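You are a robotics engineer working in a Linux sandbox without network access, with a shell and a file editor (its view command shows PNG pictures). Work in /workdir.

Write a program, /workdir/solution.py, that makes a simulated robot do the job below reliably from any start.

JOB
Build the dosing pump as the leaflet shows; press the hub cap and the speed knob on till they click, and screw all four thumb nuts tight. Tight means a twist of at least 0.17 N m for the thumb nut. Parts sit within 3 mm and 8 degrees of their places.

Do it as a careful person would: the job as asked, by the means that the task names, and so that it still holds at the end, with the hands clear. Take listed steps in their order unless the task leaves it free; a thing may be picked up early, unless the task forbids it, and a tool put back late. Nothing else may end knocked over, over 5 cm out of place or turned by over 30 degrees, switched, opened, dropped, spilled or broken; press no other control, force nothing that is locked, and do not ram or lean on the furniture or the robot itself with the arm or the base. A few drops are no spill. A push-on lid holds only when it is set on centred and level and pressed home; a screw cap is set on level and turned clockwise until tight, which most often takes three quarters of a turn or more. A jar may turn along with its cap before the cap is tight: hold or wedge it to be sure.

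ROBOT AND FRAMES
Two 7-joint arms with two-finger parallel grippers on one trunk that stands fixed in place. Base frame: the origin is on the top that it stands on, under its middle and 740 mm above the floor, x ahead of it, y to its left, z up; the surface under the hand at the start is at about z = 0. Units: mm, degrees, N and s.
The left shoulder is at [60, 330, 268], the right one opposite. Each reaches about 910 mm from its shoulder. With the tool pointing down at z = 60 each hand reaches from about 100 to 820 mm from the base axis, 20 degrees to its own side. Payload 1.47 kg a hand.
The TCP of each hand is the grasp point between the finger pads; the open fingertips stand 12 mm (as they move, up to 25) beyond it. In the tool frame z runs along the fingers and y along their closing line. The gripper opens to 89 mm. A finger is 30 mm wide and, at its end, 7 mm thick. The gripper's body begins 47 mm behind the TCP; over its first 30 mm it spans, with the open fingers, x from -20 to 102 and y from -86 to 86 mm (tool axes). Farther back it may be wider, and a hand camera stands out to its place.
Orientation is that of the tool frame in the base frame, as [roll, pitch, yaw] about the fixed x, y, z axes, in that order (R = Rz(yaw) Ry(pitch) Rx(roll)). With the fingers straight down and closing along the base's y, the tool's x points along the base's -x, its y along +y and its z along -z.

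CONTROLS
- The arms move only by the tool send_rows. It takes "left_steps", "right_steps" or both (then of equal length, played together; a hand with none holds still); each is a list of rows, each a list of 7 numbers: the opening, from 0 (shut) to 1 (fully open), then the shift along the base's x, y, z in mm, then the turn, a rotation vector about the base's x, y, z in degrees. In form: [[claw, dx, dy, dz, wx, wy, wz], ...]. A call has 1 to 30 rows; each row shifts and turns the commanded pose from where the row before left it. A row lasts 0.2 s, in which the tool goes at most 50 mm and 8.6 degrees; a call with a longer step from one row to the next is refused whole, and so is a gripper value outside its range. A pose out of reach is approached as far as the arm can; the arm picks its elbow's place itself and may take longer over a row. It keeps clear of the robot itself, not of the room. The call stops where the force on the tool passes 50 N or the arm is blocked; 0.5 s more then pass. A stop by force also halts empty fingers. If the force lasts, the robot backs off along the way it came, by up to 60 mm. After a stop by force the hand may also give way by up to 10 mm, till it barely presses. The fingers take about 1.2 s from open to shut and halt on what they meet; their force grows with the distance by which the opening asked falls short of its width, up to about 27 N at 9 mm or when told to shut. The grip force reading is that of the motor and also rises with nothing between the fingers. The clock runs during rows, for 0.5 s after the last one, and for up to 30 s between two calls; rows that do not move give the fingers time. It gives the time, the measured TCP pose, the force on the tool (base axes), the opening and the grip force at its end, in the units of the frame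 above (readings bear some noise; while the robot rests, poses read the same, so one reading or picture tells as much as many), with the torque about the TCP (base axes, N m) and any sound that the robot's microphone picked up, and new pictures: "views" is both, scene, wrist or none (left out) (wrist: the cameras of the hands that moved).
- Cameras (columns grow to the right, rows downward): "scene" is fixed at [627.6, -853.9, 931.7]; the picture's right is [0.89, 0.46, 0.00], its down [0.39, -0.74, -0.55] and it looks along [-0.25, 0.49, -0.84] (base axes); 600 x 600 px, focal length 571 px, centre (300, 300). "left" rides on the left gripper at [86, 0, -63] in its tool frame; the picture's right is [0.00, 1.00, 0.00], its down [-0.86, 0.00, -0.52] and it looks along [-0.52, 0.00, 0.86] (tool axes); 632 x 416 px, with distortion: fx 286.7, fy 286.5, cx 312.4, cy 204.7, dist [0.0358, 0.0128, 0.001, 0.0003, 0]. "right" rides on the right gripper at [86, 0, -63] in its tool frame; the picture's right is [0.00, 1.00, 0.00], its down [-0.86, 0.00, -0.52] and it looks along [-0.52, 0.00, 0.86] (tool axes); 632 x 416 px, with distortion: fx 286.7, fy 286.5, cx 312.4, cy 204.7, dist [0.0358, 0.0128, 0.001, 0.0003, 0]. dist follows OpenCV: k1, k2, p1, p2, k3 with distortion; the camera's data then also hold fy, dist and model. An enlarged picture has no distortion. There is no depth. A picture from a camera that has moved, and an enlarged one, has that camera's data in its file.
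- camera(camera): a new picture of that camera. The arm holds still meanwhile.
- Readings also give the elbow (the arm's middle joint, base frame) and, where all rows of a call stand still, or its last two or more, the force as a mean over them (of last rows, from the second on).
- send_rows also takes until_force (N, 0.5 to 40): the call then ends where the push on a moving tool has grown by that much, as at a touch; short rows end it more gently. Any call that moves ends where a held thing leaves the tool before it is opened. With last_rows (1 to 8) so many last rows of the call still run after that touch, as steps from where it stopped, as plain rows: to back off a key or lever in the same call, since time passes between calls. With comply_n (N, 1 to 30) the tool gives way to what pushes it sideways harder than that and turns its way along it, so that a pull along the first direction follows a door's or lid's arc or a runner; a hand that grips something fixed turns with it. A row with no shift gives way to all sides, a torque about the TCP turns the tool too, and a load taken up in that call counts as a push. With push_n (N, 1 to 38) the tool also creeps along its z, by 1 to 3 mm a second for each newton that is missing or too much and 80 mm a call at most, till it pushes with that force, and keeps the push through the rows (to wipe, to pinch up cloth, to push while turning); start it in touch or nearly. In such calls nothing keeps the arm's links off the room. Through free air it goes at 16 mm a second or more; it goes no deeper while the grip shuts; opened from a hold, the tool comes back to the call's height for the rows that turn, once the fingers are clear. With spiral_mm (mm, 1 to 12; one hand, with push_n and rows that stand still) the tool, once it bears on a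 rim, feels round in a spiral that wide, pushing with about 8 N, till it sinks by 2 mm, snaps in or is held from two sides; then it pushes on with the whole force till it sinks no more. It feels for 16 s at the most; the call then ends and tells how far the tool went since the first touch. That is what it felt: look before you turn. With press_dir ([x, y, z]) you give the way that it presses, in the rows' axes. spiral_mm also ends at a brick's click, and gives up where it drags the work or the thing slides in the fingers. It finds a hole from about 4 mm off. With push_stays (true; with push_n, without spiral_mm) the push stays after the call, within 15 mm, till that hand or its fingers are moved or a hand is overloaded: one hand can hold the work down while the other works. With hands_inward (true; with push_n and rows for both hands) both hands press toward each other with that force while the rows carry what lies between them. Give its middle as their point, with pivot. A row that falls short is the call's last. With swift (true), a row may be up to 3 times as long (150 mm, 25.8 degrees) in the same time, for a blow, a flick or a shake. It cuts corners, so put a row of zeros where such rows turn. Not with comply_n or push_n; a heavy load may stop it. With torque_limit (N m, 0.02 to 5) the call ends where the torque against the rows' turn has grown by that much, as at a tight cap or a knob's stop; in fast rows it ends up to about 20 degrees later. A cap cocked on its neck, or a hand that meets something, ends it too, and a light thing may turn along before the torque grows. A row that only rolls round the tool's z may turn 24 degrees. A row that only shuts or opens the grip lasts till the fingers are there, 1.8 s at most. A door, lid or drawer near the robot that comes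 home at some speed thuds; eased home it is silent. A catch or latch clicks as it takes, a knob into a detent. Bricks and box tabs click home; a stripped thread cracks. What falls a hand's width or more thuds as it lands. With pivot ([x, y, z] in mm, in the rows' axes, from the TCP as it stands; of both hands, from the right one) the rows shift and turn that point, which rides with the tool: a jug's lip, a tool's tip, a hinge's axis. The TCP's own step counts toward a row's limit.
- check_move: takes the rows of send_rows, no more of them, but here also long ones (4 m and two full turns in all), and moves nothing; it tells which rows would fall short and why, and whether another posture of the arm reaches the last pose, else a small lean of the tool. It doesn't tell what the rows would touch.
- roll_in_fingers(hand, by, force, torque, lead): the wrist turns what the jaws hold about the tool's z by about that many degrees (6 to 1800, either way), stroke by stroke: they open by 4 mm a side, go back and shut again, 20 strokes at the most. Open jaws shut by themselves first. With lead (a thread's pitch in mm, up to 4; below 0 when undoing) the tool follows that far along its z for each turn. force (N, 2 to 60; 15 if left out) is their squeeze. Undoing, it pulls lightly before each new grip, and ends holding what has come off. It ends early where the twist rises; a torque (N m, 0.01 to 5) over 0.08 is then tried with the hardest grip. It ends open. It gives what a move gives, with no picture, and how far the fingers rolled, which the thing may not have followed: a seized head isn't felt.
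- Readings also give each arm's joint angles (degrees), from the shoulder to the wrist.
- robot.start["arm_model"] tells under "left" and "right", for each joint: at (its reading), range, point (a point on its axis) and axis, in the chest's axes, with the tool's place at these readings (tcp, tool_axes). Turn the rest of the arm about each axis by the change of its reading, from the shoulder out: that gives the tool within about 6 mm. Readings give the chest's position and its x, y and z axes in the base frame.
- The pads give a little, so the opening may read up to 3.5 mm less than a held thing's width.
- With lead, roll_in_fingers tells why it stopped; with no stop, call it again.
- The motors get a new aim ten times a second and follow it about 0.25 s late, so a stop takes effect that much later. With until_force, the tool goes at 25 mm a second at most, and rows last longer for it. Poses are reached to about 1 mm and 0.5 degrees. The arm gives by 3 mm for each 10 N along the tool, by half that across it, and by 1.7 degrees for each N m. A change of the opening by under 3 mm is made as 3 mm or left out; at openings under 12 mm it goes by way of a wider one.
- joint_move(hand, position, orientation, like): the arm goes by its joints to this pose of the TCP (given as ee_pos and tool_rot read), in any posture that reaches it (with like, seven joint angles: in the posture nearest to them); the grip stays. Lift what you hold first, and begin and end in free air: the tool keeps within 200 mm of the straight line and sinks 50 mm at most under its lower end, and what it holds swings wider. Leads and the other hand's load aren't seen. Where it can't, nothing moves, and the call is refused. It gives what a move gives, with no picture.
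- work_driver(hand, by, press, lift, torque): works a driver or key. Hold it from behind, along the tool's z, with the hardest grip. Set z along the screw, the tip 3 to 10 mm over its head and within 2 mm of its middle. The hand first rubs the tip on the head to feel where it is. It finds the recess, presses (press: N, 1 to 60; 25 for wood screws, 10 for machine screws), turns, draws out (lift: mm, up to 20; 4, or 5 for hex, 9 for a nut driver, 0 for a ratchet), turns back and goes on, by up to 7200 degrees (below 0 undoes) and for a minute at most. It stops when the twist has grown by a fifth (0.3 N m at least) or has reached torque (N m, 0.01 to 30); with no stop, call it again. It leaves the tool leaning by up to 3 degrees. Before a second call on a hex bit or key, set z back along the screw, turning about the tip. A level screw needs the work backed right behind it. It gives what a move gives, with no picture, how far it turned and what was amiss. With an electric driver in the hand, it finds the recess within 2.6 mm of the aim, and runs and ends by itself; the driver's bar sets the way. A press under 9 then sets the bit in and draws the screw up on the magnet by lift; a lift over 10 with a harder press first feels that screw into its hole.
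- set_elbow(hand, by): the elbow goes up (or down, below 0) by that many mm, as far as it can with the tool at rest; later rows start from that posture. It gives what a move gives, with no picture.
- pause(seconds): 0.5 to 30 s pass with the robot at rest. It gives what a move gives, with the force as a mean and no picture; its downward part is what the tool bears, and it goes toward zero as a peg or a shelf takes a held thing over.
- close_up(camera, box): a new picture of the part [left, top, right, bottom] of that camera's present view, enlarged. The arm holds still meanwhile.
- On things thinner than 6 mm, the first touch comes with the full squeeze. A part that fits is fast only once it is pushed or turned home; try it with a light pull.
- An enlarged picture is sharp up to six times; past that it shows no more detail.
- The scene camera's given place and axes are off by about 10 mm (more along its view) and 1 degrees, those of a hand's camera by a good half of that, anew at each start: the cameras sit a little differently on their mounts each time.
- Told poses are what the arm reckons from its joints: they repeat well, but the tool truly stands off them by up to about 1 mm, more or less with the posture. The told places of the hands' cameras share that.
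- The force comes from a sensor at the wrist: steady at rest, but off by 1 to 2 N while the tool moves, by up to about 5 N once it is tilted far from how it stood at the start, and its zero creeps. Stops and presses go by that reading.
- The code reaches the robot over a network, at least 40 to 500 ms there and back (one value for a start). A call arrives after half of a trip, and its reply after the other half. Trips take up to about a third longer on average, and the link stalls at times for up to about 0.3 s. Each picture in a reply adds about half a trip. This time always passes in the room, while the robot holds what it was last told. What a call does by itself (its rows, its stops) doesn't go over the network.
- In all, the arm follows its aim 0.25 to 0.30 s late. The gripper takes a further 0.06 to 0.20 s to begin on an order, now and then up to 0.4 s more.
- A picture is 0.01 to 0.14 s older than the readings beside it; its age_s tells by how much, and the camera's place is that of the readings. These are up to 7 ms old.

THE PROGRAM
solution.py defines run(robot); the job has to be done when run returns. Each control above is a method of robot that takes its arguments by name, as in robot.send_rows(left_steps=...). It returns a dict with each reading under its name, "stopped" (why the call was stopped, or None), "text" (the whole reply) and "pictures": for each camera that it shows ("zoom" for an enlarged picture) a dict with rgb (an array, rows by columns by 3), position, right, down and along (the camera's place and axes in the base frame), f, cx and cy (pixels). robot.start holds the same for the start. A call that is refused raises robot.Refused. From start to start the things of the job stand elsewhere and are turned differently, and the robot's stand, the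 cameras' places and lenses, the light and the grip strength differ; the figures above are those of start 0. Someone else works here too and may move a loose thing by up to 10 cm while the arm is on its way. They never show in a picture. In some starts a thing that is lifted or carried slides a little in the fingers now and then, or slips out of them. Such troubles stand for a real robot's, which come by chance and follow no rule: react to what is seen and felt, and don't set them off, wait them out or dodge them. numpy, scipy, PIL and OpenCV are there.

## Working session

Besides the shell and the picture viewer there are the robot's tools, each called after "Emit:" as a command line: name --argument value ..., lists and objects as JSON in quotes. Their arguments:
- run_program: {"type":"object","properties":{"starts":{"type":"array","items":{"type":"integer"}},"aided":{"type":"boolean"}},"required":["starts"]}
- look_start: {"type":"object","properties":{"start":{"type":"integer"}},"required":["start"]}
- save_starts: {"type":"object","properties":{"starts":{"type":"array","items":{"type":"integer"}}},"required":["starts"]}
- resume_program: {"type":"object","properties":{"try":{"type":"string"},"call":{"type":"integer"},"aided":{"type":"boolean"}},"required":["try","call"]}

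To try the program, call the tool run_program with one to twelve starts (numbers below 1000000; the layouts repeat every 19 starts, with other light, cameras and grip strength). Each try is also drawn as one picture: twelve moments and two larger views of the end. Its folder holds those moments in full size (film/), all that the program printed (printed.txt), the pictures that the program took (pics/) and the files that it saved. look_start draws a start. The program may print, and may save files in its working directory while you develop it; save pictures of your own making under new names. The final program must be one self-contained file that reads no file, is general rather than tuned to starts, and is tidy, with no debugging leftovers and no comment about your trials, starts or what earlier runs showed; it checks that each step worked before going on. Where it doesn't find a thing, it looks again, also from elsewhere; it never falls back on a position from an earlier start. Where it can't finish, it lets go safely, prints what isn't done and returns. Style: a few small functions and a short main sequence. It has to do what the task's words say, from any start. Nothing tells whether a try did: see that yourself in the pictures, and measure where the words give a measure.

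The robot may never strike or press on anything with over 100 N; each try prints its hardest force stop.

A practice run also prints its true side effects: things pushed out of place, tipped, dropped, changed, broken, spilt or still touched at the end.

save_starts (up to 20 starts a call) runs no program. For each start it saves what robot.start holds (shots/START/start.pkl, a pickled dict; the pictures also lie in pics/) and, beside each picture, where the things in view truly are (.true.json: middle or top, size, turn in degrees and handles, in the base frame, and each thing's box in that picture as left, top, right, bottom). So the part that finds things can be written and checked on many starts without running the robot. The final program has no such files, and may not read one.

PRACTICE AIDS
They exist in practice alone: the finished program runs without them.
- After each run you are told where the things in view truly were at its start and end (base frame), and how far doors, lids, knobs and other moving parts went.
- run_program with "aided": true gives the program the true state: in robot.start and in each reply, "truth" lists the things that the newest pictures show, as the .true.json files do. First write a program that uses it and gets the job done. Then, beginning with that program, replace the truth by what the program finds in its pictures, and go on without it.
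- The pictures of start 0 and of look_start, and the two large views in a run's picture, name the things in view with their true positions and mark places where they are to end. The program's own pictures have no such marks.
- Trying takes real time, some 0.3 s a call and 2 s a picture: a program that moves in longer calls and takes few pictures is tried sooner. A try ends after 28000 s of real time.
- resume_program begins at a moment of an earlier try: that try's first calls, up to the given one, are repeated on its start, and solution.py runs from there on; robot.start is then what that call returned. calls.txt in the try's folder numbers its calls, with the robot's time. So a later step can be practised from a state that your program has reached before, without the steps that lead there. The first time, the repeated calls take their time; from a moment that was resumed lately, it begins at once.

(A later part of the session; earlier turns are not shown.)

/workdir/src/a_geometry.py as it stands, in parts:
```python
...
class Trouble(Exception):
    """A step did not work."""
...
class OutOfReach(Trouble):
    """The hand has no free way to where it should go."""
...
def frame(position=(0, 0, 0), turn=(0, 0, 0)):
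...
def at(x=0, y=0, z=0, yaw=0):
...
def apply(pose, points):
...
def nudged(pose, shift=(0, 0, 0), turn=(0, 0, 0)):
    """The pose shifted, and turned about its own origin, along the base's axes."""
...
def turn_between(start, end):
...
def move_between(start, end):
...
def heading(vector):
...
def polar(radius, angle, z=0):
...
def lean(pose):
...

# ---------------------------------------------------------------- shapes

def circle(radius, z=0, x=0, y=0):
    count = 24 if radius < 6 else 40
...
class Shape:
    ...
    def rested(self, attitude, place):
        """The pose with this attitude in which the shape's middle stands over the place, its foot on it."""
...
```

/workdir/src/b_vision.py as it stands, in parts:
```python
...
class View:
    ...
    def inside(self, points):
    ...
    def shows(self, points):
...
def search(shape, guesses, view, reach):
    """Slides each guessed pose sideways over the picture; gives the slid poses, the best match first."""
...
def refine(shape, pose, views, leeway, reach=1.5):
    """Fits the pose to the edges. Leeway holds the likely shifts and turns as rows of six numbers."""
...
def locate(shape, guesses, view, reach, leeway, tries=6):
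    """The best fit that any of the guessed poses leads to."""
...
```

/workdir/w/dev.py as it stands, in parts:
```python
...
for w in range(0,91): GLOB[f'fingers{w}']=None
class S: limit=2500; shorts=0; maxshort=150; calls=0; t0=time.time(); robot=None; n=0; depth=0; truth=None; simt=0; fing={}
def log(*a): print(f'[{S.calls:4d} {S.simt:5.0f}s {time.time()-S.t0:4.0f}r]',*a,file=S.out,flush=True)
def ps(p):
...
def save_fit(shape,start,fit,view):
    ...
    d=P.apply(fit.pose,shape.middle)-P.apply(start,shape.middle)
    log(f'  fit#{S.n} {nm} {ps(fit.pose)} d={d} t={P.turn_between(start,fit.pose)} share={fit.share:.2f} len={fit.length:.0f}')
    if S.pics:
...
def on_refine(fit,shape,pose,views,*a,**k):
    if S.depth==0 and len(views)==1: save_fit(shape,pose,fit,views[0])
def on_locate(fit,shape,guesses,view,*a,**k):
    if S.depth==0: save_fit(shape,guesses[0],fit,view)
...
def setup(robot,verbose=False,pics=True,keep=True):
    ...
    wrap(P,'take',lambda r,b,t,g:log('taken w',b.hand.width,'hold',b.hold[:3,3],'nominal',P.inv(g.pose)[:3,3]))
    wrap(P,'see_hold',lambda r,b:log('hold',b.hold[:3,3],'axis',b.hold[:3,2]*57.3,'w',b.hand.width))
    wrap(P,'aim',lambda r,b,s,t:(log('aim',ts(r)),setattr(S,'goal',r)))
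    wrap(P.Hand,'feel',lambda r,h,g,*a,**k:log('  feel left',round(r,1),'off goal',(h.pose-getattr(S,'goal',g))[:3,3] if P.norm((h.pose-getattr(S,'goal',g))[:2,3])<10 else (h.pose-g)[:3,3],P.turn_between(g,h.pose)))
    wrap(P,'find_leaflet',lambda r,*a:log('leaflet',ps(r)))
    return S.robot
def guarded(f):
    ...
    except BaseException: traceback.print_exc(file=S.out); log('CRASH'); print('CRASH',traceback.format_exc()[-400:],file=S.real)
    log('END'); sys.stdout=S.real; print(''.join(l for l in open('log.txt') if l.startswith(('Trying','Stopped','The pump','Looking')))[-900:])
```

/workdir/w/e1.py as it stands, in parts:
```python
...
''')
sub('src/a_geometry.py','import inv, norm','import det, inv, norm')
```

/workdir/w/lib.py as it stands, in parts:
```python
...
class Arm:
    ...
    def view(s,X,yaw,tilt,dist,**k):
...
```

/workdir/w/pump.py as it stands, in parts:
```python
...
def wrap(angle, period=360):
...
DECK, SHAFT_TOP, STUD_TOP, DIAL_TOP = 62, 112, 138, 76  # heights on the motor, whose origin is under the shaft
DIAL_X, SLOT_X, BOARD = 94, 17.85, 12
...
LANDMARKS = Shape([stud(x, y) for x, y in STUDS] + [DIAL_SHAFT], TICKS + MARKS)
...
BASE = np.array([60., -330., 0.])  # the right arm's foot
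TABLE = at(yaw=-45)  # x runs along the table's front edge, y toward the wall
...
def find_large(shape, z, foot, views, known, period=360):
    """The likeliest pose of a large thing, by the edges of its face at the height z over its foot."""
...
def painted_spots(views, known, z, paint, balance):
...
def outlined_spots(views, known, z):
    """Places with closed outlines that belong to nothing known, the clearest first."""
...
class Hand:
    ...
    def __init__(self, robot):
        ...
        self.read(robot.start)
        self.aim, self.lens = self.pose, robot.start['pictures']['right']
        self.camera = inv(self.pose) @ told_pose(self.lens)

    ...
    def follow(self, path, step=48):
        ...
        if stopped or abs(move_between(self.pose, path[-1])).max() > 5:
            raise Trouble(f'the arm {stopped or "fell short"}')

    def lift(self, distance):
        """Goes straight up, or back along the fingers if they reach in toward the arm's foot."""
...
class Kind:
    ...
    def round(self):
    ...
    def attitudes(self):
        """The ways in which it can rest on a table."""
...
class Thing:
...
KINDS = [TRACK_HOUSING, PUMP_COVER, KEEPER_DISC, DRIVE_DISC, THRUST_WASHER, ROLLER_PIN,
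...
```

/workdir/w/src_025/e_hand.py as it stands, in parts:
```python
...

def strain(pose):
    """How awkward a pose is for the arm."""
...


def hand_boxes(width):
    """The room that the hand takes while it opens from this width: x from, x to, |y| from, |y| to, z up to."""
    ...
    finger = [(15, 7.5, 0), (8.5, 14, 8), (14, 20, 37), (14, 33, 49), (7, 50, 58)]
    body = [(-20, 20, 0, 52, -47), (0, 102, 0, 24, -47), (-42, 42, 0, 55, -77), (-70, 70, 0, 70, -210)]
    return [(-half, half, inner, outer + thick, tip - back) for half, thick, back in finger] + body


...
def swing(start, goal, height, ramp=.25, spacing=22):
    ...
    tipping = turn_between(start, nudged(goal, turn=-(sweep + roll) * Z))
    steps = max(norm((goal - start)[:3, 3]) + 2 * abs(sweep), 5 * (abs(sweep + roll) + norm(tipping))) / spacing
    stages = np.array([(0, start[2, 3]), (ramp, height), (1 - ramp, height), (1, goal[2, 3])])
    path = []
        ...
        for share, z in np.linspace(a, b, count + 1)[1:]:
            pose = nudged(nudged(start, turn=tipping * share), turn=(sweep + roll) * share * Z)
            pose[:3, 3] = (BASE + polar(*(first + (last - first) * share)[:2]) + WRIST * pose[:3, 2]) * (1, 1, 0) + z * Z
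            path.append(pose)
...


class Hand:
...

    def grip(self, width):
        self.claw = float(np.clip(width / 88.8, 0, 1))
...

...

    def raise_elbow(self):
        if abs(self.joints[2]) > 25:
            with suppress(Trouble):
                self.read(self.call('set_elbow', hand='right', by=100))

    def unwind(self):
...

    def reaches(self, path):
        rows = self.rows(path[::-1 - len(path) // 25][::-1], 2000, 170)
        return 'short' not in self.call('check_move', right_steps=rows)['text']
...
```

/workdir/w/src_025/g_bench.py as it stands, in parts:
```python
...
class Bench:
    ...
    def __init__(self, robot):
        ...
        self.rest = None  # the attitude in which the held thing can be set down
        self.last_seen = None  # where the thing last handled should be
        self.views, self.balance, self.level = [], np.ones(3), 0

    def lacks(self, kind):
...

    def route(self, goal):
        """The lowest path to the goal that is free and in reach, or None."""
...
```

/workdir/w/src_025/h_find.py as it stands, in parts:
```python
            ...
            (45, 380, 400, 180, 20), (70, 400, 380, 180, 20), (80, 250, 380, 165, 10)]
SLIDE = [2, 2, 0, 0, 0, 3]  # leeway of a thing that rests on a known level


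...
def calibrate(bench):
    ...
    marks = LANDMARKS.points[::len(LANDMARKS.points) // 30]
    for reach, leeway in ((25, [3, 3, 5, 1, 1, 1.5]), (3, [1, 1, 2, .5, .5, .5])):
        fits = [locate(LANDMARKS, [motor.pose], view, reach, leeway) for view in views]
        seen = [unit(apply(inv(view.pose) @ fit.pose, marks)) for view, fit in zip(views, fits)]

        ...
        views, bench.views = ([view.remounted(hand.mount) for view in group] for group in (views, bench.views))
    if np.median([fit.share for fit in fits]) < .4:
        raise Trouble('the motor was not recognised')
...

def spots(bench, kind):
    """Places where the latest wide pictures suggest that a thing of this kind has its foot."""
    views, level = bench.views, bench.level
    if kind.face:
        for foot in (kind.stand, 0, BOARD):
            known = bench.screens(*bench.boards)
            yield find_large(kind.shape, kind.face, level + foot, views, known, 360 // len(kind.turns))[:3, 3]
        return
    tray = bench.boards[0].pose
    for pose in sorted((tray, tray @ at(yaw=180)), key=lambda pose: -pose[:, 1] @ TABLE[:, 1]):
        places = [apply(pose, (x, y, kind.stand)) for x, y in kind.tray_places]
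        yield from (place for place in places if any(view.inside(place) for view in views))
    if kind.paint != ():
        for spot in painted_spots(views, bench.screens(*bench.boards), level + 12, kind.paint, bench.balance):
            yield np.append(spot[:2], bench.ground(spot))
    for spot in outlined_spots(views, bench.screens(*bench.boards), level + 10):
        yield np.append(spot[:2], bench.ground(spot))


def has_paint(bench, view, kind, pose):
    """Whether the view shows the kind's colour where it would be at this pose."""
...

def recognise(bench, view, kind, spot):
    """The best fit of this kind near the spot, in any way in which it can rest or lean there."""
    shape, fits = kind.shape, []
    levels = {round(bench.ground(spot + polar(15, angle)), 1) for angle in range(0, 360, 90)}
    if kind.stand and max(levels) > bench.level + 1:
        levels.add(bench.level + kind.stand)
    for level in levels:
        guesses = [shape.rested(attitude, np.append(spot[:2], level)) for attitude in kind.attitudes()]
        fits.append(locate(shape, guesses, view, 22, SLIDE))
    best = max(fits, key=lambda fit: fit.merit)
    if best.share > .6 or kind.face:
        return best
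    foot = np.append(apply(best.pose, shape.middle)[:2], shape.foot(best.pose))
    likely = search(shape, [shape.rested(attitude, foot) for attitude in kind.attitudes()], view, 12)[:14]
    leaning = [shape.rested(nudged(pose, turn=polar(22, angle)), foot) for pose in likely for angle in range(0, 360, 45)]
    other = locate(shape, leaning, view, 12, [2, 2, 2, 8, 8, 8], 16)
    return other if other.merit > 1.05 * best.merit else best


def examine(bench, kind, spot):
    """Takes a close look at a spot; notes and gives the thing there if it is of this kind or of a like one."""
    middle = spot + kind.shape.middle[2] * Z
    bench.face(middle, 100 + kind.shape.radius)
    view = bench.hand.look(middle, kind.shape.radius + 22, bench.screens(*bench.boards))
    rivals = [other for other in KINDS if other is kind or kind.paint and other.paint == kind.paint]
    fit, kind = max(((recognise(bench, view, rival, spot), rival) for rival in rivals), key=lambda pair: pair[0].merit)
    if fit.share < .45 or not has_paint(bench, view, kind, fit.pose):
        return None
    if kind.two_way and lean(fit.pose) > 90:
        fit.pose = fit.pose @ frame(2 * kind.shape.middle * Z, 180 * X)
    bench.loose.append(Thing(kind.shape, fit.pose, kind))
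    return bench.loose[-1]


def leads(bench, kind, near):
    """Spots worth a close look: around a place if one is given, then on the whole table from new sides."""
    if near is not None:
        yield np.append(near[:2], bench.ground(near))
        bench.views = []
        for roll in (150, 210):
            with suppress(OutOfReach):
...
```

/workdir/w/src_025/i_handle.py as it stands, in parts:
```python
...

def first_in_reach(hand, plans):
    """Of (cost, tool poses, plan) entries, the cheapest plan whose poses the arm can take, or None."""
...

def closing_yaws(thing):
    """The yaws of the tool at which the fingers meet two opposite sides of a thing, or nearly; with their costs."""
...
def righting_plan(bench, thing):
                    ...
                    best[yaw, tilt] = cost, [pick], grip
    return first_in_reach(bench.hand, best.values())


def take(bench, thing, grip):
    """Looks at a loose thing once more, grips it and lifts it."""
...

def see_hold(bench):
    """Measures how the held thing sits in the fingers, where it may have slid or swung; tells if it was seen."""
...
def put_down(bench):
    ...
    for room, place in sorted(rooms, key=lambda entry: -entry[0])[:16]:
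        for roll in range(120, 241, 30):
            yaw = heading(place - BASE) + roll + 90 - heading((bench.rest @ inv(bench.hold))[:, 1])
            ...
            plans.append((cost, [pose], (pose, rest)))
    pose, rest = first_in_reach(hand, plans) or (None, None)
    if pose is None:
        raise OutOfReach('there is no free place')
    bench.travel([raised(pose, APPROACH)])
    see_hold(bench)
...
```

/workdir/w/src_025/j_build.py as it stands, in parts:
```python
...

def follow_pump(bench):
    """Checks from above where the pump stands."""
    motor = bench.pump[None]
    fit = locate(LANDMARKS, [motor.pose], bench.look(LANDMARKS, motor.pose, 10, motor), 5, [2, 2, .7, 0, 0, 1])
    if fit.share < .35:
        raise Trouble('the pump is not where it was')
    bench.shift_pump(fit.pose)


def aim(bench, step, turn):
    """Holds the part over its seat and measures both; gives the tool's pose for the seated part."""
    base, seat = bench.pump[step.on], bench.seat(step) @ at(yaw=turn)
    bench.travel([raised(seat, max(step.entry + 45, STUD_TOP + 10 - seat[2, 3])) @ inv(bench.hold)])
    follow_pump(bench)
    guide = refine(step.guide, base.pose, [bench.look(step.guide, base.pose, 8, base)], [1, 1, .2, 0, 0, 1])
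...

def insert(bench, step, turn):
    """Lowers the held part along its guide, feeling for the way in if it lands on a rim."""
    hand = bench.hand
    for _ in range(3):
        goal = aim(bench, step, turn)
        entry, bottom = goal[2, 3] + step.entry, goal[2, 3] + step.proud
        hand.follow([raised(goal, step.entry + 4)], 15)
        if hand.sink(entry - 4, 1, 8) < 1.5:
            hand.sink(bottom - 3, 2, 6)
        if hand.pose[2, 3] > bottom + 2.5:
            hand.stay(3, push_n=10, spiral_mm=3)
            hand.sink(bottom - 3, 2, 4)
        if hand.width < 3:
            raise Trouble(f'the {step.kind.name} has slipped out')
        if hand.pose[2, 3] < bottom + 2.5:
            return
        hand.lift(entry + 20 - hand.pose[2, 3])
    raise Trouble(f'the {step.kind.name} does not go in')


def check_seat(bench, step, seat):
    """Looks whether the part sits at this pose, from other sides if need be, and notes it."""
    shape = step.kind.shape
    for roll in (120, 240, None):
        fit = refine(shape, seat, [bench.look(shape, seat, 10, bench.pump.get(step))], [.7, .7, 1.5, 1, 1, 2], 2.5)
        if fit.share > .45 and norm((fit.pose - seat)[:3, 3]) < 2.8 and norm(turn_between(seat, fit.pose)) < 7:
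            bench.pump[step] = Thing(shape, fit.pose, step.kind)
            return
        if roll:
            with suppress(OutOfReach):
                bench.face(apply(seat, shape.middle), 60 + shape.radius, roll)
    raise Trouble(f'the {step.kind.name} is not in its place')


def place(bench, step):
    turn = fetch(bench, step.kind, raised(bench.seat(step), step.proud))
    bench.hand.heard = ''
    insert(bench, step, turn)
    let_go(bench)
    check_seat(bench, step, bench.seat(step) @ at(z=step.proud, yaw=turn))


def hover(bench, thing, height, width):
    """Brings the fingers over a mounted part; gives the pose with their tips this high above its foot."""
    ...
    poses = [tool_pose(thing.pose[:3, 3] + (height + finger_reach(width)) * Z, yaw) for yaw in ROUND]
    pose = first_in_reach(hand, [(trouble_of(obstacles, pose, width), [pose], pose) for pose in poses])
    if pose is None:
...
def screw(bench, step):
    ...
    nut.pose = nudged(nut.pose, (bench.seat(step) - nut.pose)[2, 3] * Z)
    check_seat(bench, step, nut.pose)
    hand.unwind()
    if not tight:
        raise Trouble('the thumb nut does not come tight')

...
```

View /workdir/w/m1.png

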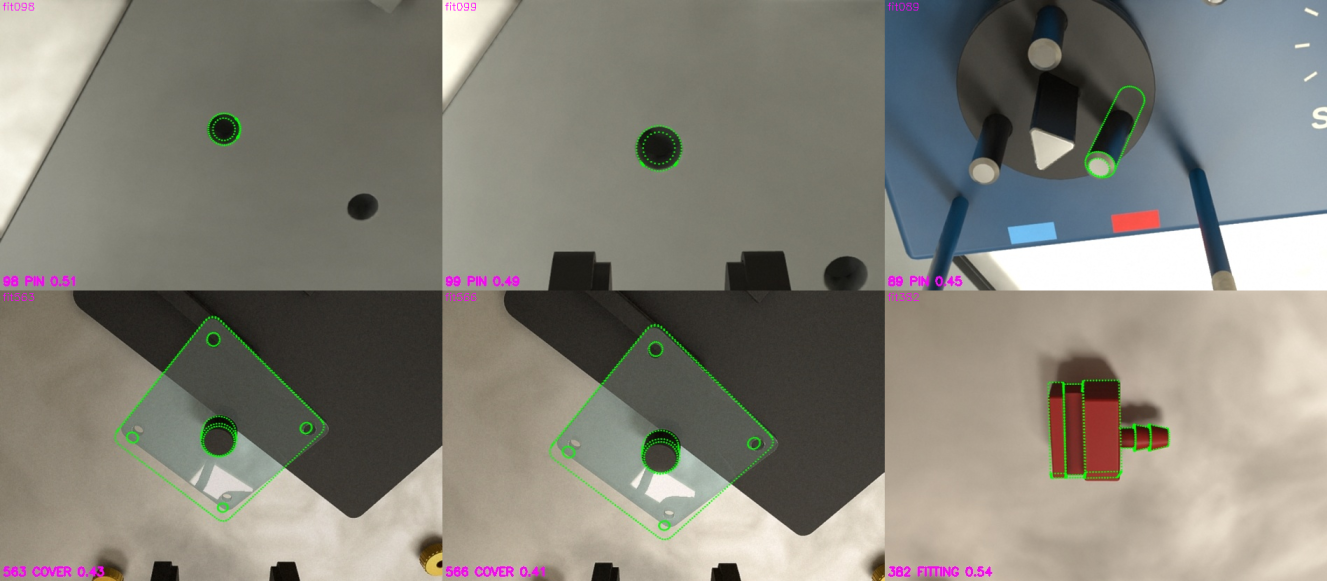

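```bash
cd /workdir && cat > w/e2.py <<'EOF'
import sys; sys.path.insert(0,'/workdir/w')
from sub import *
# ---- hand
between('src/e_hand.py','def strain(pose):','def hand_boxes','''def steep(pose):
    """Whether the fingers are nearer to level than to upright."""
    return pose[2, 2] > -.7


def strain(pose):
    """How awkward a pose is for the arm. A steep tool must point sideways, or the wrist would hang under it."""
    radius, _, roll = wrist(pose)
    if radius < 176 or steep(pose) and abs(roll - 180) < 55:
        return np.inf
    return (abs(roll - 180) / 130) ** 6 + max(0, 215 - radius, radius - 700) / 7


''')
sub('src/e_hand.py','(-70, 70, 0, 70, -210)','(-58, 58, 0, 58, -210)')
sub('src/e_hand.py','''    steps = max(norm((goal - start)[:3, 3]) + 2 * abs(sweep), 5 * (abs(sweep + roll) + norm(tipping))) / spacing
''','''    window = (.6, 1) if steep(goal) else (0, .4) if steep(start) else (0, 1)
    turning = abs(sweep + roll) + norm(tipping) / np.ptp(window)
    steps = max(norm((goal - start)[:3, 3]) + 2 * abs(sweep), 5 * turning) / spacing
''')
sub('src/e_hand.py','''            pose = nudged(nudged(start, turn=tipping * share), turn=(sweep + roll) * share * Z)
''','''            tipped = nudged(start, turn=tipping * np.interp(share, window, (0, 1)))
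            pose = nudged(tipped, turn=(sweep + roll) * share * Z)
''')
sub('src/e_hand.py','''    def grip(self, width):''','''    def ease_in(self, z, force):
        """Presses down toward a height and gives way to where a chamfer pushes it; tells whether it got there."""
        idle = self.force
        for _ in range(4):
            if self.pose[2, 3] > z:
                self.stay(4, push_n=force)
            if self.pose[2, 3] > z:
                aside = np.subtract(self.force, idle) * (1, 1, 0)
                self.send([[self.claw, *(aside * .6 / max(norm(aside), 1)).tolist(), 0., 0., 0.]])
        return self.pose[2, 3] <= z

    def grip(self, width):''')
sub('src/e_hand.py','''    def raise_elbow(self):
        if abs(self.joints[2]) > 25:
            with suppress(Trouble):
                self.read(self.call('set_elbow', hand='right', by=100))
''','''    def keep_posture(self):
        """Keeps the elbow and the wrist up, away from the table."""
        if abs(self.joints[2]) > 25:
            with suppress(Trouble):
                self.read(self.call('set_elbow', hand='right', by=100))
        if steep(self.pose) and self.joints[5] < 10:
            raise Trouble('the wrist hangs too low')
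''')
# ---- bench
sub('src/g_bench.py','''        self.last_seen = None  # where the thing last handled should be
''','''        self.last_seen = None  # where the thing last handled should be
        self.misses = []  # poses of the tool at which a grip came to nothing
''')
between('src/g_bench.py','    def route(self, goal):',None,'''    def sight(self, pose, point, *without):
        """How much of the space round a point the camera would see from this pose of the tool."""
        return self.hand.foresee(pose, self.screens(*without)).shows(point + circle(9)).mean()

    def route(self, goal, *onward):
        """The lowest free path to the goal, if the arm can follow it and go on to further poses; or None."""
        start, points, boxes = self.hand.aim, self.obstacles(), hand_boxes(self.hand.width)
        if self.held:
            corners = apply(self.hold, self.held.shape.corners)
            boxes.append((corners[:, 0].min(), corners[:, 0].max(), 0, abs(corners[:, 1]).max(), corners[:, 2].max()))
        least = min(12, *(clearance(points, pose, boxes, 15) - 1 for pose in (start, goal)))
        lowest = max(start[2, 3], goal[2, 3], 70 + max(part[-1] for part in boxes))
        heights = np.arange(lowest, max(lowest, 380) + 1, 35)
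        paths = (swing(start, goal, height, ramp) for height in heights for ramp in (.25, 0))
        free = (path for path in paths if all(clearance(points, pose, boxes, 15) > least for pose in path))
        return next((path for path in itertools.islice(free, 3) if self.hand.reaches(path, onward)), None)

    def travel(self, goals):
        """Goes to the first of the goals to which there is a way."""
        path = next(filter(None, map(self.route, goals)), None)
        if not path:
            raise OutOfReach('there is no free way')
        self.hand.follow(path[::-2][::-1])
        self.hand.keep_posture()

    def face(self, point, distance, roll=180, tilt=0):
        """Brings the camera to bear on a point, with a roll and a tilt as near to these as give a free view."""
        outward, points, boxes = heading(point - BASE), self.obstacles(), hand_boxes(self.hand.width)
        options = []
        for r, t, extra in itertools.product(range(30, 331, 30), (-20, 0, 20, 40), (0, 60, 120)):
            pose = backed(tool_pose(point, outward + r, t), distance + extra)
            options.append((abs(r - roll) / 60 + abs(t - tilt) / 20 + extra / 40 + strain(pose), pose))
        free = (option for option in cheapest(options) if clearance(points, option[1], boxes, 20) > 15)
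        judged = [(cost - 5 * self.sight(pose, point), pose) for cost, pose in itertools.islice(free, 40)]
        self.travel(pose for _, pose in cheapest(judged)[:12])
''')
sub('src/e_hand.py','''    def reaches(self, path):
        rows = self.rows(path[::-1 - len(path) // 25][::-1], 2000, 170)''','''    def reaches(self, path, onward):
        rows = self.rows([*path[::-1 - len(path) // 25][::-1], *onward], 2000, 170)''')
sub('src/a_geometry.py','''

# ---------------------------------------------------------------- shapes''','''

def cheapest(options):
    """Options that begin with their cost, in order and without the hopeless ones."""
    return sorted((option for option in options if option[0] < 40), key=lambda option: option[0])


# ---------------------------------------------------------------- shapes''')
# ---- finding
sub('src/h_find.py','''SLIDE = [2, 2, 0, 0, 0, 3]  # leeway of a thing that rests on a known level
''','''SLIDE, TUMBLE = [2, 2, 0, 0, 0, 3], [2, 2, 2, 8, 8, 8]  # leeways of things that rest on a known level, or lean
''')
sub('src/h_find.py','''    for reach, leeway in ((25, [3, 3, 5, 1, 1, 1.5]), (3, [1, 1, 2, .5, .5, .5])):
        fits = [locate(LANDMARKS, [motor.pose], view, reach, leeway) for view in views]
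''','''    for reach, heights in ((25, range(-12, 13, 3)), (8, (-3, 0, 3)), (3, (0,))):
        guesses = [raised(motor.pose, height) for height in heights]
        fits = [locate(LANDMARKS, guesses, view, reach, [2, 2, 3, .7, .7, 1]) for view in views]
''')
sub('src/h_find.py','fit in fits]) < .4:','fit in fits]) < .55:')
between('src/h_find.py','def spots(bench, kind):','def has_paint','''def spots(bench, kind):
    """Places where the latest wide pictures suggest that a thing of this kind has its foot."""
    views, level, known = bench.views, bench.level, bench.screens(*bench.boards)
    if kind.face:
        for foot in (kind.stand, 0, BOARD):
            yield find_large(kind.shape, kind.face, level + foot, views, known, 360 // len(kind.turns))[:3, 3]
        return
    tray, motor = bench.boards[0].pose, bench.pump[None]
    for pose in sorted((tray, tray @ at(yaw=180)), key=lambda pose: -pose[:, 1] @ TABLE[:, 1]):
        places = [apply(pose, (x, y, kind.stand)) for x, y in kind.tray_places]
        yield from (place for place in places if any(view.inside(place) for view in views))
    for foot, known in ((level, known), (level + DECK, [*bench.screens(motor), (LANDMARKS, motor.pose)])):
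        found = painted_spots(views, known, foot + 12, kind.paint, bench.balance) if kind.paint != () else []
        for spot in found + outlined_spots(views, known, foot + 10):
            if abs(bench.ground(spot) - foot) < 20:
                yield np.append(spot[:2], bench.ground(spot))


''')
between('src/h_find.py','def recognise(bench','def leads(','''def recognise(bench, view, kind, spot):
    """The best fit of this kind near the spot, in any way in which it can rest or lean there."""
    shape, tilt = kind.shape, 10 if kind.face else 22
    levels = {round(bench.ground(spot + polar(.8 * shape.radius, angle)), 1) for angle in range(0, 360, 90)}
    if kind.stand and max(levels) > bench.level + 1:
        levels.add(bench.level + kind.stand)
    feet = [np.append(spot[:2], level) for level in levels]
    resting = [[shape.rested(attitude, foot) for attitude in kind.attitudes()] for foot in feet]
    best = max((locate(shape, guesses, view, 22, SLIDE) for guesses in resting), key=lambda fit: fit.merit)
    for foot, guesses in zip(feet, resting):
        if best.spread < .6:
            leaning = [shape.rested(nudged(pose, turn=polar(tilt, angle)), foot)
                       for pose in search(shape, guesses, view, 22)[:14] for angle in range(0, 360, 45)]
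            other = locate(shape, leaning, view, 22, TUMBLE, 16)
            best = other if other.merit > 1.05 * best.merit else best
    return best


def note(bench, kind, pose):
    """Adds a loose thing to those that are known."""
    if kind.two_way and lean(pose) > 90:
        pose = pose @ frame(2 * kind.shape.middle * Z, 180 * X)
    bench.loose.append(Thing(kind.shape, pose, kind))
    return bench.loose[-1]


def examine(bench, kind, spot):
    """Looks closely at a spot, in doubt from two sides; notes and gives a thing of this kind or of a like one."""
    middle, radius = spot + kind.shape.middle[2] * Z, kind.shape.radius
    rivals, views, guesses = [other for other in KINDS if other is kind or kind.paint and other.paint == kind.paint], [], []
    for roll, tilt in ((180, 0), (110, 20)):
        bench.face(middle, 100 + radius, roll, tilt)
        views.append(bench.hand.look(middle, radius + 22, bench.screens(*bench.boards)))
        guesses += [(recognise(bench, views[-1], rival, spot).pose, rival) for rival in rivals]
        fits = [(refine(rival.shape, pose, views, SLIDE if abs(pose[2, :3]).max() > .99999 else TUMBLE), rival)
                for pose, rival in guesses]
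        fit, kind = max(fits, key=lambda pair: pair[0].merit)
        if fit.spread < .38 and not kind.paint or not has_paint(bench, views[0], kind, fit.pose):
            return None
        if fit.spread > .6:
            break
    return note(bench, kind, fit.pose) if fit.spread > .44 else None


''')
# ---- handling
between('src/i_handle.py','def first_in_reach','def closing_yaws','''def first_in_reach(bench, plans):
    """Of (cost, tool poses, plan) entries, the cheapest plan to whose poses there is a way, or None."""
    known, doubts = {}, lambda pose: sum(norm(move_between(pose, miss)) < 20 for miss in bench.misses)
    for _, poses, plan in cheapest((cost + 4 * doubts(poses[0]), poses, plan) for cost, poses, plan in plans):
        for pose in poses:
            key = pose.tobytes()
            if key not in known and len(known) < 20:
                known[key] = bench.route(backed(pose, APPROACH), pose)
            if not known.get(key):
                break
        else:
            return plan
    return None


def direct_plan(bench, thing, seat):
    """How to take a fairly upright thing straight to its seat: a grip, and its turns at both ends. Or None."""
    obstacles, plans = bench.obstacles(thing), []
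    for grip in thing.kind.grips if lean(thing.pose) < 25 else ():
        ends = []
        for place in (thing.pose, raised(seat, 1.5)):
            poses = [(place @ at(yaw=turn) @ grip.pose, turn) for turn in thing.kind.turns]
            ends.append(cheapest((trouble_of(obstacles, pose, grip.width), pose, turn) for pose, turn in poses)[:6])
        for (pick_cost, pick, spin), (put_cost, put, turn) in itertools.product(*ends):
            plans.append((grip.cost + pick_cost + put_cost, (pick, put), (grip, spin, turn)))
    return first_in_reach(bench, plans)


''')
sub('src/i_handle.py','first_in_reach(bench.hand, best.values())','first_in_reach(bench, best.values())')
between('src/i_handle.py','def take(bench','def see_hold','''def close_in(bench, thing, grip):
    """Brings the open fingers before a loose thing and looks at it once more; gives its pose."""
    ready = backed(thing.pose @ grip.pose, APPROACH)
    hidden = bench.sight(ready, thing.middle, thing) < .6
    bench.hand.grip(grip.width + 2 * GAP)
    if hidden:
        bench.face(thing.middle, 100 + thing.shape.radius)
    else:
        bench.travel([ready])
    fit = locate(thing.shape, [thing.pose], bench.look(thing.shape, thing.pose, 10, thing), 6, SLIDE)
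    if hidden:
        bench.travel([ready])
    bench.loose.remove(thing)
    bench.last_seen = thing.middle
    if fit.spread < .38:
        raise Trouble(f'the {thing.kind.name} is not where it was')
    return fit.pose


def take(bench, thing, grip):
    """Grips a loose thing and lifts it."""
    hand = bench.hand
    bench.misses.append(thing.pose @ grip.pose)
    goal = close_in(bench, thing, grip) @ grip.pose
    hand.follow([backed(goal, 30)])
    if hand.feel(goal, 5, 6) > 2.5:
        raise Trouble(f'something is in the way of the {thing.kind.name}')
    hand.grip(0)
    if not .65 * grip.width < hand.width < grip.width + 3:
        raise Trouble(f'the {thing.kind.name} was not gripped')
    bench.misses.pop()
    hold = inv(grip.pose) if grip.hold is None else grip.hold
    bench.held, bench.hold = thing, frame((inv(hand.pose) @ goal)[:3, 3] * (1, 0, 1)) @ hold
    bench.rest = at() if grip.hold is None else hand.pose @ frame(turn=grip.tipping * Y) @ hold
    hand.lift(APPROACH)


''')
sub('src/i_handle.py','first_in_reach(hand, plans) or','first_in_reach(bench, plans) or')
sub('src/i_handle.py','for roll in range(120, 241, 30):','for roll in range(105, 256, 15):')
sub('src/i_handle.py','bench.travel([raised(pose, APPROACH)])','bench.travel([raised(pose, APPROACH), backed(pose, APPROACH)])')
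# ---- building
between('src/j_build.py','def follow_pump','def aim(','''def follow_pump(bench):
    """Checks from above where the pump stands; if it isn't there, looks for it from farther off."""
    motor, leeway = bench.pump[None], [2, 2, .7, 0, 0, 1]
    fit = locate(LANDMARKS, [motor.pose], bench.look(LANDMARKS, motor.pose, 10, motor), 5, leeway)
    if fit.share > .35:
        return bench.shift_pump(fit.pose)
    bench.face(apply(motor.pose, LANDMARKS.middle), 260)
    fit = locate(LANDMARKS, [motor.pose @ at(yaw=yaw) for yaw in range(-30, 31, 3)], bench.hand.look(), 110, leeway)
    if fit.spread > .35:
        bench.shift_pump(fit.pose)
    raise Trouble('the pump is not where it was')


''')
between('src/j_build.py','def insert(','def hover(','''def insert(bench, step, turn):
    """Lowers the held part along its guide, feeling for the way in if it lands on a chamfer or a rim."""
    hand = bench.hand
    for attempt in range(3):
        goal = aim(bench, step, turn)
        entry, bottom = goal[2, 3] + step.entry, goal[2, 3] + step.proud
        hand.follow([raised(goal, step.entry + 4)], 15)
        if hand.sink(entry - 4, 1, 6) < 1.5:
            hand.sink(bottom - 3, 2, 6)
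        if not hand.ease_in(bottom + 2, 5) and attempt and hand.pose[2, 3] > entry - 3:
            hand.stay(3, push_n=8, spiral_mm=2.5)
        if hand.width < 3:
            raise Trouble(f'the {step.kind.name} has slipped out')
        if hand.ease_in(bottom + 2, 8):
            return
        hand.lift(entry + 20 - hand.pose[2, 3])
    raise Trouble(f'the {step.kind.name} does not go in')


def check_seat(bench, step, seat):
    """Looks whether the part sits at this pose, from other sides if need be, and notes it; tells whether it does."""
    shape, bench.views = step.kind.shape, []
    for roll in (120, 240, None):
        bench.views.append(bench.look(shape, seat, 14, bench.pump.get(step)))
        fit = refine(shape, seat, bench.views[-1:], [.7, .7, 1.5, 1, 1, 2], 2.5)
        if fit.share > .45 and norm((fit.pose - seat)[:3, 3]) < 2.8 and norm(turn_between(seat, fit.pose)) < 7:
            bench.pump[step] = Thing(shape, fit.pose, step.kind)
            return True
        if roll:
            with suppress(OutOfReach):
                bench.face(apply(seat, shape.middle), 60 + shape.radius, roll)
    return False


def note_if_stuck(bench, step, seat):
    """Notes a part as loose if the latest pictures show it caught or cocked over its seat."""
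    shape, leans = step.kind.shape, [0 * Z] + [polar(tilt, angle) for tilt in (8, 18) for angle in range(0, 360, 45)]
    guesses = [nudged(seat, height * Z, turn) for height in np.arange(0, step.entry + 5, 4) for turn in leans]
    poses = search(shape, guesses, bench.views[-1], 10)[:20]
    fit = max((refine(shape, pose, bench.views, TUMBLE) for pose in poses), key=lambda fit: fit.merit)
    if fit.spread > .44:
        note(bench, step.kind, fit.pose)


def place(bench, step):
    turn = fetch(bench, step.kind, raised(bench.seat(step), step.proud))
    bench.hand.heard = ''
    insert(bench, step, turn)
    let_go(bench)
    seat = bench.seat(step) @ at(z=step.proud, yaw=turn)
    if not check_seat(bench, step, seat):
        note_if_stuck(bench, step, seat)
        raise Trouble(f'the {step.kind.name} is not in its place')


''')
sub('src/j_build.py','first_in_reach(hand, [','first_in_reach(bench, [')
sub('src/j_build.py','''    check_seat(bench, step, nut.pose)
    hand.unwind()
    if not tight:
''','''    seated = check_seat(bench, step, nut.pose)
    hand.unwind()
    if not (tight and seated):
''')
EOF
python3 w/e2.py && python3 w/build.py && python3 -c "
import sys; sys.path.insert(0,'w'); import pump" && python3 w/t_rec.py 'outlet' 023_start30 025_start47 | cut -c1-170;  python3 w/t_rec.py 'cover' 025_start54 | head -12 | cut -c1-170
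```

```text
30 95 outlet fitting (577.1,-671.3,14.7 y-117.8 l97.0) share 0.61 spread 0.61 len 339 paint True | was 1.32]), '(548.8,-664.1,10.7 y61.8 l82.7)')
30 551 outlet fitting (572.8,-680.8,9.4 y-17.8 l90.0) share 0.56 spread 0.59 len 344 paint True | was 9.36]), '(572.8,-680.8,9.4 y-17.8 l90.0)')
30 571 outlet fitting (534.8,-353.2,9.4 y85.7 l90.0) share 0.61 spread 0.63 len 292 paint True | was  9.36]), '(534.8,-353.2,9.4 y85.8 l90.0)')
30 591 outlet fitting (538.8,-370.3,0.6 y-123.9 l0.0) share 0.59 spread 0.59 len 269 paint True | was 5.06]), '(538.8,-370.3,0.6 y-123.9 l0.0)')
47 99 outlet fitting (766.3,-482.9,12.3 y4.3 l88.4) share 0.58 spread 0.60 len 339 paint True | was 12.54]), '(766.3,-482.9,12.1 y2.6 l88.5)')
47 512 outlet fitting (521.6,-309.0,9.3 y1.6 l90.0) share 0.52 spread 0.55 len 356 paint True | was   9.3 ]), '(521.6,-309.0,9.3 y1.6 l90.0)')
47 533 outlet fitting (535.4,-310.8,0.5 y62.4 l0.0) share 0.65 spread 0.64 len 291 paint True | was  15.  ]), '(535.4,-310.8,0.5 y62.4 l0.0)')
54 157 cover (684.7,-467.6,19.5 y40.1 l0.0) share 0.77 spread 0.76 len 815 paint True | was 29.49]), '(684.7,-467.6,19.5 y40.1 l0.0)')
54 639 cover (540.9,-437.0,10.7 y41.6 l12.4) share 0.31 spread 0.24 len 693 paint True | was None
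54 648 cover (602.4,-446.7,11.3 y37.6 l12.8) share 0.79 spread 0.78 len 792 paint True | was None
54 651 cover (602.2,-446.9,11.4 y37.6 l12.8) share 0.80 spread 0.79 len 788 paint True | was None
54 654 cover (602.2,-446.5,11.3 y37.6 l12.8) share 0.80 spread 0.79 len 789 paint True | was None
54 678 cover (602.2,-446.5,11.2 y37.6 l12.8) share 0.78 spread 0.78 len 792 paint True | was None
54 681 cover (602.3,-446.5,11.1 y37.6 l12.8) share 0.78 spread 0.78 len 785 paint True | was None
54 684 cover (602.2,-446.5,11.2 y37.6 l12.9) share 0.79 spread 0.79 len 791 paint True | was None
54 710 cover (602.2,-446.5,11.1 y37.6 l12.8) share 0.80 spread 0.80 len 792 paint True | was 21.5 ]), '(600.3,-444.0,11.5 y36.9 l0.0)')
54 724 cover (601.8,-446.3,11.2 y37.6 l12.8) share 0.78 spread 0.77 len 788 paint True | was None
54 733 cover (602.0,-446.5,11.1 y37.6 l12.8) share 0.79 spread 0.78 len 792 paint True | was None
54 736 cover (602.0,-446.6,11.0 y37.6 l12.8) share 0.78 spread 0.77 len 786 paint True | was NoneTraceback (most recent call last):
  File "/workdir/w/t_rec.py", line 14, in <module>
    print(r[-2:],m[1],kk.name,ps(fit.pose),f'share {fit.share:.2f} spread {fit.spread:.2f} len {fit.length:.0f} paint',P.has_paint(b,v,kk,fit.pose),'| was',m[4][-42:],flush=True)
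    ~~~~~^^^^^^^^^^^^^^^^^^^^^^^^^^^^^^^^^^^^^^^^^^^^^^^^^^^^^^^^^^^^^^^^^^^^^^^^^^^^^^^^^^^^^^^^^^^^^^^^^^^^^^^^^^^^^^^^^^^^^^^^^^^^^^^^^^^^^^^^^^^^^^^^^^^^^^^^^^^^^^^^^^^^^^^^^
BrokenPipeError: [Errno 32] Broken pipe
Exception ignored on flushing sys.stdout:
BrokenPipeError: [Errno 32] Broken pipe
```

```bash
cd /workdir && cat > w/e3.py <<'EOF'
import sys; sys.path.insert(0,'/workdir/w')
from sub import *
sub('src/e_hand.py','''        idle = self.force
        for _ in range(4):''','''        for _ in range(4):''')
sub('src/e_hand.py','np.subtract(self.force, idle)','np.subtract(self.force, self.idle)')
sub('src/e_hand.py','''            raise Trouble(f'the arm {stopped or "fell short"}')
''','''            raise Trouble(f'the arm {stopped or "fell short"}')
        self.idle = self.force
''')
sub('src/e_hand.py','''        self.aim, self.lens = self.pose, robot.start['pictures']['right']
''','''        self.aim, self.idle, self.lens = self.pose, self.force, robot.start['pictures']['right']
''')
sub('src/j_build.py',"hand.pose[2, 3] > entry - 3:","hand.pose[2, 3] > entry - 1:")
sub('src/j_build.py',"        if hand.ease_in(bottom + 2, 8):","        if hand.pose[2, 3] < entry - 1 and hand.ease_in(bottom + 2, 8):")
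s=open('/workdir/w/dev.py').read()
s=s.replace("""    wrap(P,'find_leaflet'""","""    wrap(P,'note',lambda r,b,k,p:log('noted',k.name,ps(r.pose)))
    wrap(P,'find_leaflet'""")
s=s.replace("share={fit.share:.2f} len","share={fit.share:.2f} spread={fit.spread:.2f} len")
s=s.replace("if S.depth==0 and len(views)==1: save_fit(shape,pose,fit,views[0])","if S.depth==0 and len(views)<4 and not S.mute: save_fit(shape,pose,fit,views[-1])")
s=s.replace("class S: limit","class S: mute=False; limit")
s=s.replace("""    wrap(P,'see_hold',lambda r,b:log(""","""    wrap(P,'see_hold',lambda r,b:(setattr(S,'mute',False),S.last and save_fit(*S.last)),lambda b:(setattr(S,'mute',True),setattr(S,'last',None)))
    wrap(P,'see_hold',lambda r,b:log(""")
s=s.replace("def on_locate","""    if S.mute and (S.last is None or fit.merit>S.last[2].merit): S.last=(shape,pose,fit,views[-1])
def on_locate""",1)
s=s.replace("if l.startswith(('Trying','Stopped','The pump','Looking')))[-900:])","if l.startswith(('Trying','Stopped','The pump','Looking')) or 'leant' in l)[-1200:])")
open('/workdir/w/dev.py','w').write(s)
EOF
python3 w/e3.py && python3 w/build.py && python3 w/full.py && python3 -m pyflakes w/pump.py; sed -n '/def on_refine/,/def on_locate/p' w/dev.py
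```

```text
def on_refine(fit,shape,pose,views,*a,**k):
    if S.depth==0 and len(views)<4 and not S.mute: save_fit(shape,pose,fit,views[-1])
    if S.mute and (S.last is None or fit.merit>S.last[2].merit): S.last=(shape,pose,fit,views[-1])
def on_locate(fit,shape,guesses,view,*a,**k):
python3.13: No module named pyflakes
```

Emit:
run_program --starts '[58,62,67,75]'

```text
start 58: the program ran to its end; ended at 679 s after 459 calls; force stops 0; side effects: none; picture: runs/028_start58/film.png
truly, at the start (base frame, mm): pump motor middle [333.0, -313.0, 69.0], turned 81.0 degrees; thrust washer middle [297.0, -108.0, 22.0], turned -48.0 degrees; drive disc middle [200.0, 0.0, 25.0], turned -48.0 degrees; roller pin middle [148.0, -47.0, 22.0], turned -48.0 degrees; roller middle [367.0, -73.0, 9.0], turned 132.0 degrees; roller pin middle [181.0, -85.0, 22.0], turned -48.0 degrees; roller pin middle [215.0, -122.0, 22.0], turned -48.0 degrees; roller middle [444.0, -175.0, 10.0], turned 81.0 degrees; keeper disc middle [250.0, -56.0, 24.0], turned -48.0 degrees; track housing middle [454.0, -440.0, 28.0], turned 133.0 degrees; inlet fitting middle [596.0, -342.0, 15.0], turned 126.0 degrees; outlet fitting middle [633.0, -583.0, 27.0], turned 164.0 degrees; pump cover middle [635.0, -458.0, 30.0], turned -45.0 degrees; thumb nut middle [753.0, -446.0, 8.0], turned -43.0 degrees; thumb nut middle [478.0, -566.0, 8.0], turned -62.0 degrees; thumb nut middle [376.0, -541.0, 8.0], turned -41.0 degrees
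truly, at the end (base frame, mm): pump motor middle [333.0, -313.0, 69.0], turned 81.0 degrees; thrust washer middle [328.0, -342.0, 64.0], turned -176.0 degrees; drive disc middle [328.0, -343.0, 70.0], turned -161.0 degrees; roller pin middle [307.0, -339.0, 87.0], turned -105.0 degrees; roller middle [342.0, -327.0, 85.0], turned -150.0 degrees; roller pin middle [342.0, -327.0, 87.0], turned -104.0 degrees; roller middle [335.0, -362.0, 85.0], turned -77.0 degrees; roller pin middle [335.0, -362.0, 87.0], turned -5.0 degrees; roller middle [308.0, -339.0, 85.0], turned 44.0 degrees; keeper disc middle [327.0, -343.0, 98.0], turned -159.0 degrees; track housing middle [454.0, -440.0, 28.0], turned 133.0 degrees; inlet fitting middle [596.0, -342.0, 15.0], turned 126.0 degrees; outlet fitting middle [633.0, -583.0, 27.0], turned 164.0 degrees; pump cover middle [635.0, -458.0, 30.0], turned -45.0 degrees; hub cap middle [444.0, -660.0, 7.0], turned 100.0 degrees; speed knob middle [103.0, -209.0, 9.0], turned -165.0 degrees
Trying again, since the wrist hangs too low.
Trying again, since the wrist hangs too low.
Trying again, since the wrist hangs too low.
Trying again, since the wrist hangs too low.
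Trying again, since the wrist hangs too low.
Stopped, since the wrist hangs too low. Not done: hub cap, track housing, inlet fitting, outlet fitting, cover, thumb nut, thumb nut, thumb nut, thumb nut, speed knob
[ 455   669s  658r]   send_rows n=22 {'until_force': 4} [ 398.  -650.6   36.9] w 22.1 F [-0.4  0.7 -0.6] T [-0.06 -0.11 -0.07] the right forearm leant on something, up to 54 N | hardest press of base, trunk or arm so far: 54 N | stops so far: 1 | stopped in row 18 (right hand): the arm was blocked (forearm on something outside); the commanded pose is now the measured one

start 62: the program ran to its end; ended at 2189 s after 1500 calls; force stops 0; side effects: none; picture: runs/028_start62/film.png
truly, at the start (base frame, mm): pump motor middle [500.0, -261.0, 69.0], turned -57.0 degrees; thrust washer middle [339.0, -100.0, 22.0], turned -48.0 degrees; drive disc middle [241.0, 7.0, 25.0], turned -48.0 degrees; roller pin middle [223.0, -77.0, 22.0], turned -48.0 degrees; roller middle [276.0, -255.0, 9.0], turned -143.0 degrees; roller pin middle [257.0, -114.0, 22.0], turned -48.0 degrees; keeper disc middle [291.0, -49.0, 24.0], turned -48.0 degrees; track housing middle [317.0, -305.0, 28.0], turned -133.0 degrees; inlet fitting middle [712.0, -331.0, 15.0], turned -110.0 degrees; outlet fitting middle [588.0, -621.0, 15.0], turned -141.0 degrees; pump cover middle [670.0, -423.0, 30.0], turned -45.0 degrees; hub cap middle [329.0, 36.0, 7.0], turned 107.0 degrees; speed knob middle [170.0, 94.0, 9.0], turned 113.0 degrees; thumb nut middle [724.0, -573.0, 8.0], turned -120.0 degrees; thumb nut middle [418.0, -460.0, 8.0], turned 95.0 degrees; thumb nut middle [353.0, -397.0, 8.0], turned 55.0 degrees
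truly, at the end (base frame, mm): pump motor middle [500.0, -261.0, 69.0], turned -57.0 degrees; thrust washer middle [484.0, -235.0, 64.0], turned -75.0 degrees; drive disc middle [485.0, -236.0, 70.0], turned -180.0 degrees; roller pin middle [503.0, -225.0, 87.0], turned -131.0 degrees; roller middle [467.0, -225.0, 85.0], turned -120.0 degrees; roller pin middle [467.0, -225.0, 87.0], turned -136.0 degrees; keeper disc middle [485.0, -235.0, 98.0], turned -58.0 degrees; track housing middle [485.0, -235.0, 90.0], turned -57.0 degrees; inlet fitting middle [425.0, -253.0, 102.0], turned -57.0 degrees; outlet fitting middle [424.0, -650.0, 15.0], turned -132.0 degrees; pump cover middle [670.0, -423.0, 30.0], turned -45.0 degrees; hub cap middle [484.0, -236.0, 110.0], turned 64.0 degrees; speed knob middle [170.0, 94.0, 9.0], turned 113.0 degrees; thumb nut middle [724.0, -573.0, 8.0], turned -120.0 degrees; thumb nut middle [418.0, -460.0, 8.0], turned 95.0 degrees; thumb nut middle [353.0, -397.0, 8.0], turned 55.0 degrees
Trying again, since the inlet fitting was not gripped.
Trying again, since the outlet fitting could not be stood upright.
Trying again, since the outlet fitting could not be stood upright.
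Trying again, since the outlet fitting could not be stood upright.
Trying again, since the outlet fitting could not be stood upright.
Trying again, since the outlet fitting could not be stood upright.
Stopped, since the outlet fitting could not be stood upright. Not done: outlet fitting, cover, thumb nut, thumb nut, thumb nut, thumb nut, speed knob

start 67: the program ran to its end; ended at 552 s after 342 calls; force stops 0; side effects: none; picture: runs/028_start67/film.png
truly, at the start (base frame, mm): pump motor middle [332.0, -304.0, 69.0], turned -45.0 degrees; thrust washer middle [276.0, -120.0, 22.0], turned -45.0 degrees; drive disc middle [173.0, -18.0, 25.0], turned -45.0 degrees; roller middle [187.0, 73.0, 10.0], turned -53.0 degrees; roller pin middle [159.0, -102.0, 22.0], turned -45.0 degrees; roller middle [147.0, -258.0, 9.0], turned -53.0 degrees; roller pin middle [194.0, -138.0, 22.0], turned -45.0 degrees; roller middle [124.0, -225.0, 10.0], turned 179.0 degrees; keeper disc middle [226.0, -71.0, 24.0], turned -45.0 degrees; track housing middle [452.0, -418.0, 28.0], turned -41.0 degrees; inlet fitting middle [735.0, -423.0, 15.0], turned -152.0 degrees; outlet fitting middle [363.0, -514.0, 15.0], turned 99.0 degrees; pump cover middle [654.0, -449.0, 30.0], turned -47.0 degrees; speed knob middle [395.0, -179.0, 9.0], turned 33.0 degrees; thumb nut middle [762.0, -551.0, 8.0], turned -59.0 degrees; thumb nut middle [530.0, -351.0, 8.0], turned -5.0 degrees
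truly, at the end (base frame, mm): 
Trying again, since the arm stopped in row 10 (right hand): the held thing left the tool; the commanded pose is now the measured one.
Trying again, since the wrist hangs too low.
Trying again, since the wrist hangs too low.
Trying again, since the wrist hangs too low.
Trying again, since the wrist hangs too low.
Trying again, since the wrist hangs too low.
Stopped, since the wrist hangs too low. Not done: roller, roller, keeper disc, hub cap, track housing, inlet fitting, outlet fitting, cover, thumb nut, thumb nut, thumb nut, thumb nut, speed knob
[ 338   541s  531r]   send_rows n=22 {'until_force': 4} [ 399.3 -651.    39.6] w 17.2 F [-0.5  0.3  0.9] T [0.05 0.15 0.01] the right forearm leant on something, up to 56 N | hardest press of base, trunk or arm so far: 55 N | stops so far: 1 | stopped in row 17 (right hand): the arm was blocked (forearm on something outside); the commanded pose is now the measured one

start 75: the program ran to its end; ended at 591 s after 306 calls; force stops 0; side effects: none; picture: runs/028_start75/film.png
truly, at the start (base frame, mm): pump motor middle [337.0, -289.0, 69.0], turned 15.0 degrees; thrust washer middle [226.0, -132.0, 22.0], turned -44.0 degrees; drive disc middle [122.0, -31.0, 25.0], turned -44.0 degrees; roller pin middle [73.0, -82.0, 22.0], turned -44.0 degrees; roller middle [358.0, -86.0, 10.0], turned 58.0 degrees; roller pin middle [109.0, -116.0, 22.0], turned -44.0 degrees; roller middle [217.0, -380.0, 10.0], turned -58.0 degrees; roller pin middle [145.0, -151.0, 22.0], turned -44.0 degrees; roller middle [290.0, -94.0, 9.0], turned 124.0 degrees; keeper disc middle [176.0, -83.0, 24.0], turned -44.0 degrees; track housing middle [413.0, -460.0, 28.0], turned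 -52.0 degrees; inlet fitting middle [678.0, -615.0, 15.0], turned 173.0 degrees; outlet fitting middle [514.0, -674.0, 15.0], turned -110.0 degrees; pump cover middle [628.0, -463.0, 30.0], turned -46.0 degrees; speed knob middle [291.0, 13.0, 9.0], turned -109.0 degrees; thumb nut middle [563.0, -536.0, 20.0], turned -155.0 degrees
truly, at the end (base frame, mm): pump motor middle [337.0, -289.0, 69.0], turned 15.0 degrees; drive disc middle [308.0, -297.0, 70.0], turned -105.0 degrees; roller pin middle [303.0, -276.0, 87.0], turned 78.0 degrees; roller middle [304.0, -276.0, 85.0], turned -1.0 degrees; roller pin middle [294.0, -311.0, 87.0], turned -59.0 degrees; roller middle [217.0, -380.0, 10.0], turned -58.0 degrees; roller pin middle [329.0, -302.0, 87.0], turned -135.0 degrees; roller middle [398.0, -623.0, 10.0], turned 79.0 degrees; keeper disc middle [176.0, -83.0, 24.0], turned -44.0 degrees; track housing middle [413.0, -460.0, 28.0], turned -52.0 degrees; inlet fitting middle [678.0, -615.0, 15.0], turned 173.0 degrees; outlet fitting middle [514.0, -674.0, 15.0], turned -110.0 degrees; pump cover middle [628.0, -463.0, 30.0], turned -46.0 degrees; hub cap middle [34.0, -217.0, 7.0], turned -177.0 degrees; speed knob middle [291.0, 13.0, 9.0], turned -109.0 degrees; thumb nut middle [563.0, -536.0, 20.0], turned -155.0 degrees
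Trying again, since the wrist hangs too low.
Trying again, since the wrist hangs too low.
Trying again, since the wrist hangs too low.
Trying again, since the wrist hangs too low.
Trying again, since the wrist hangs too low.
Stopped, since the wrist hangs too low. Not done: roller, roller, keeper disc, hub cap, track housing, inlet fitting, outlet fitting, cover, thumb nut, thumb nut, thumb nut, thumb nut, speed knob
```

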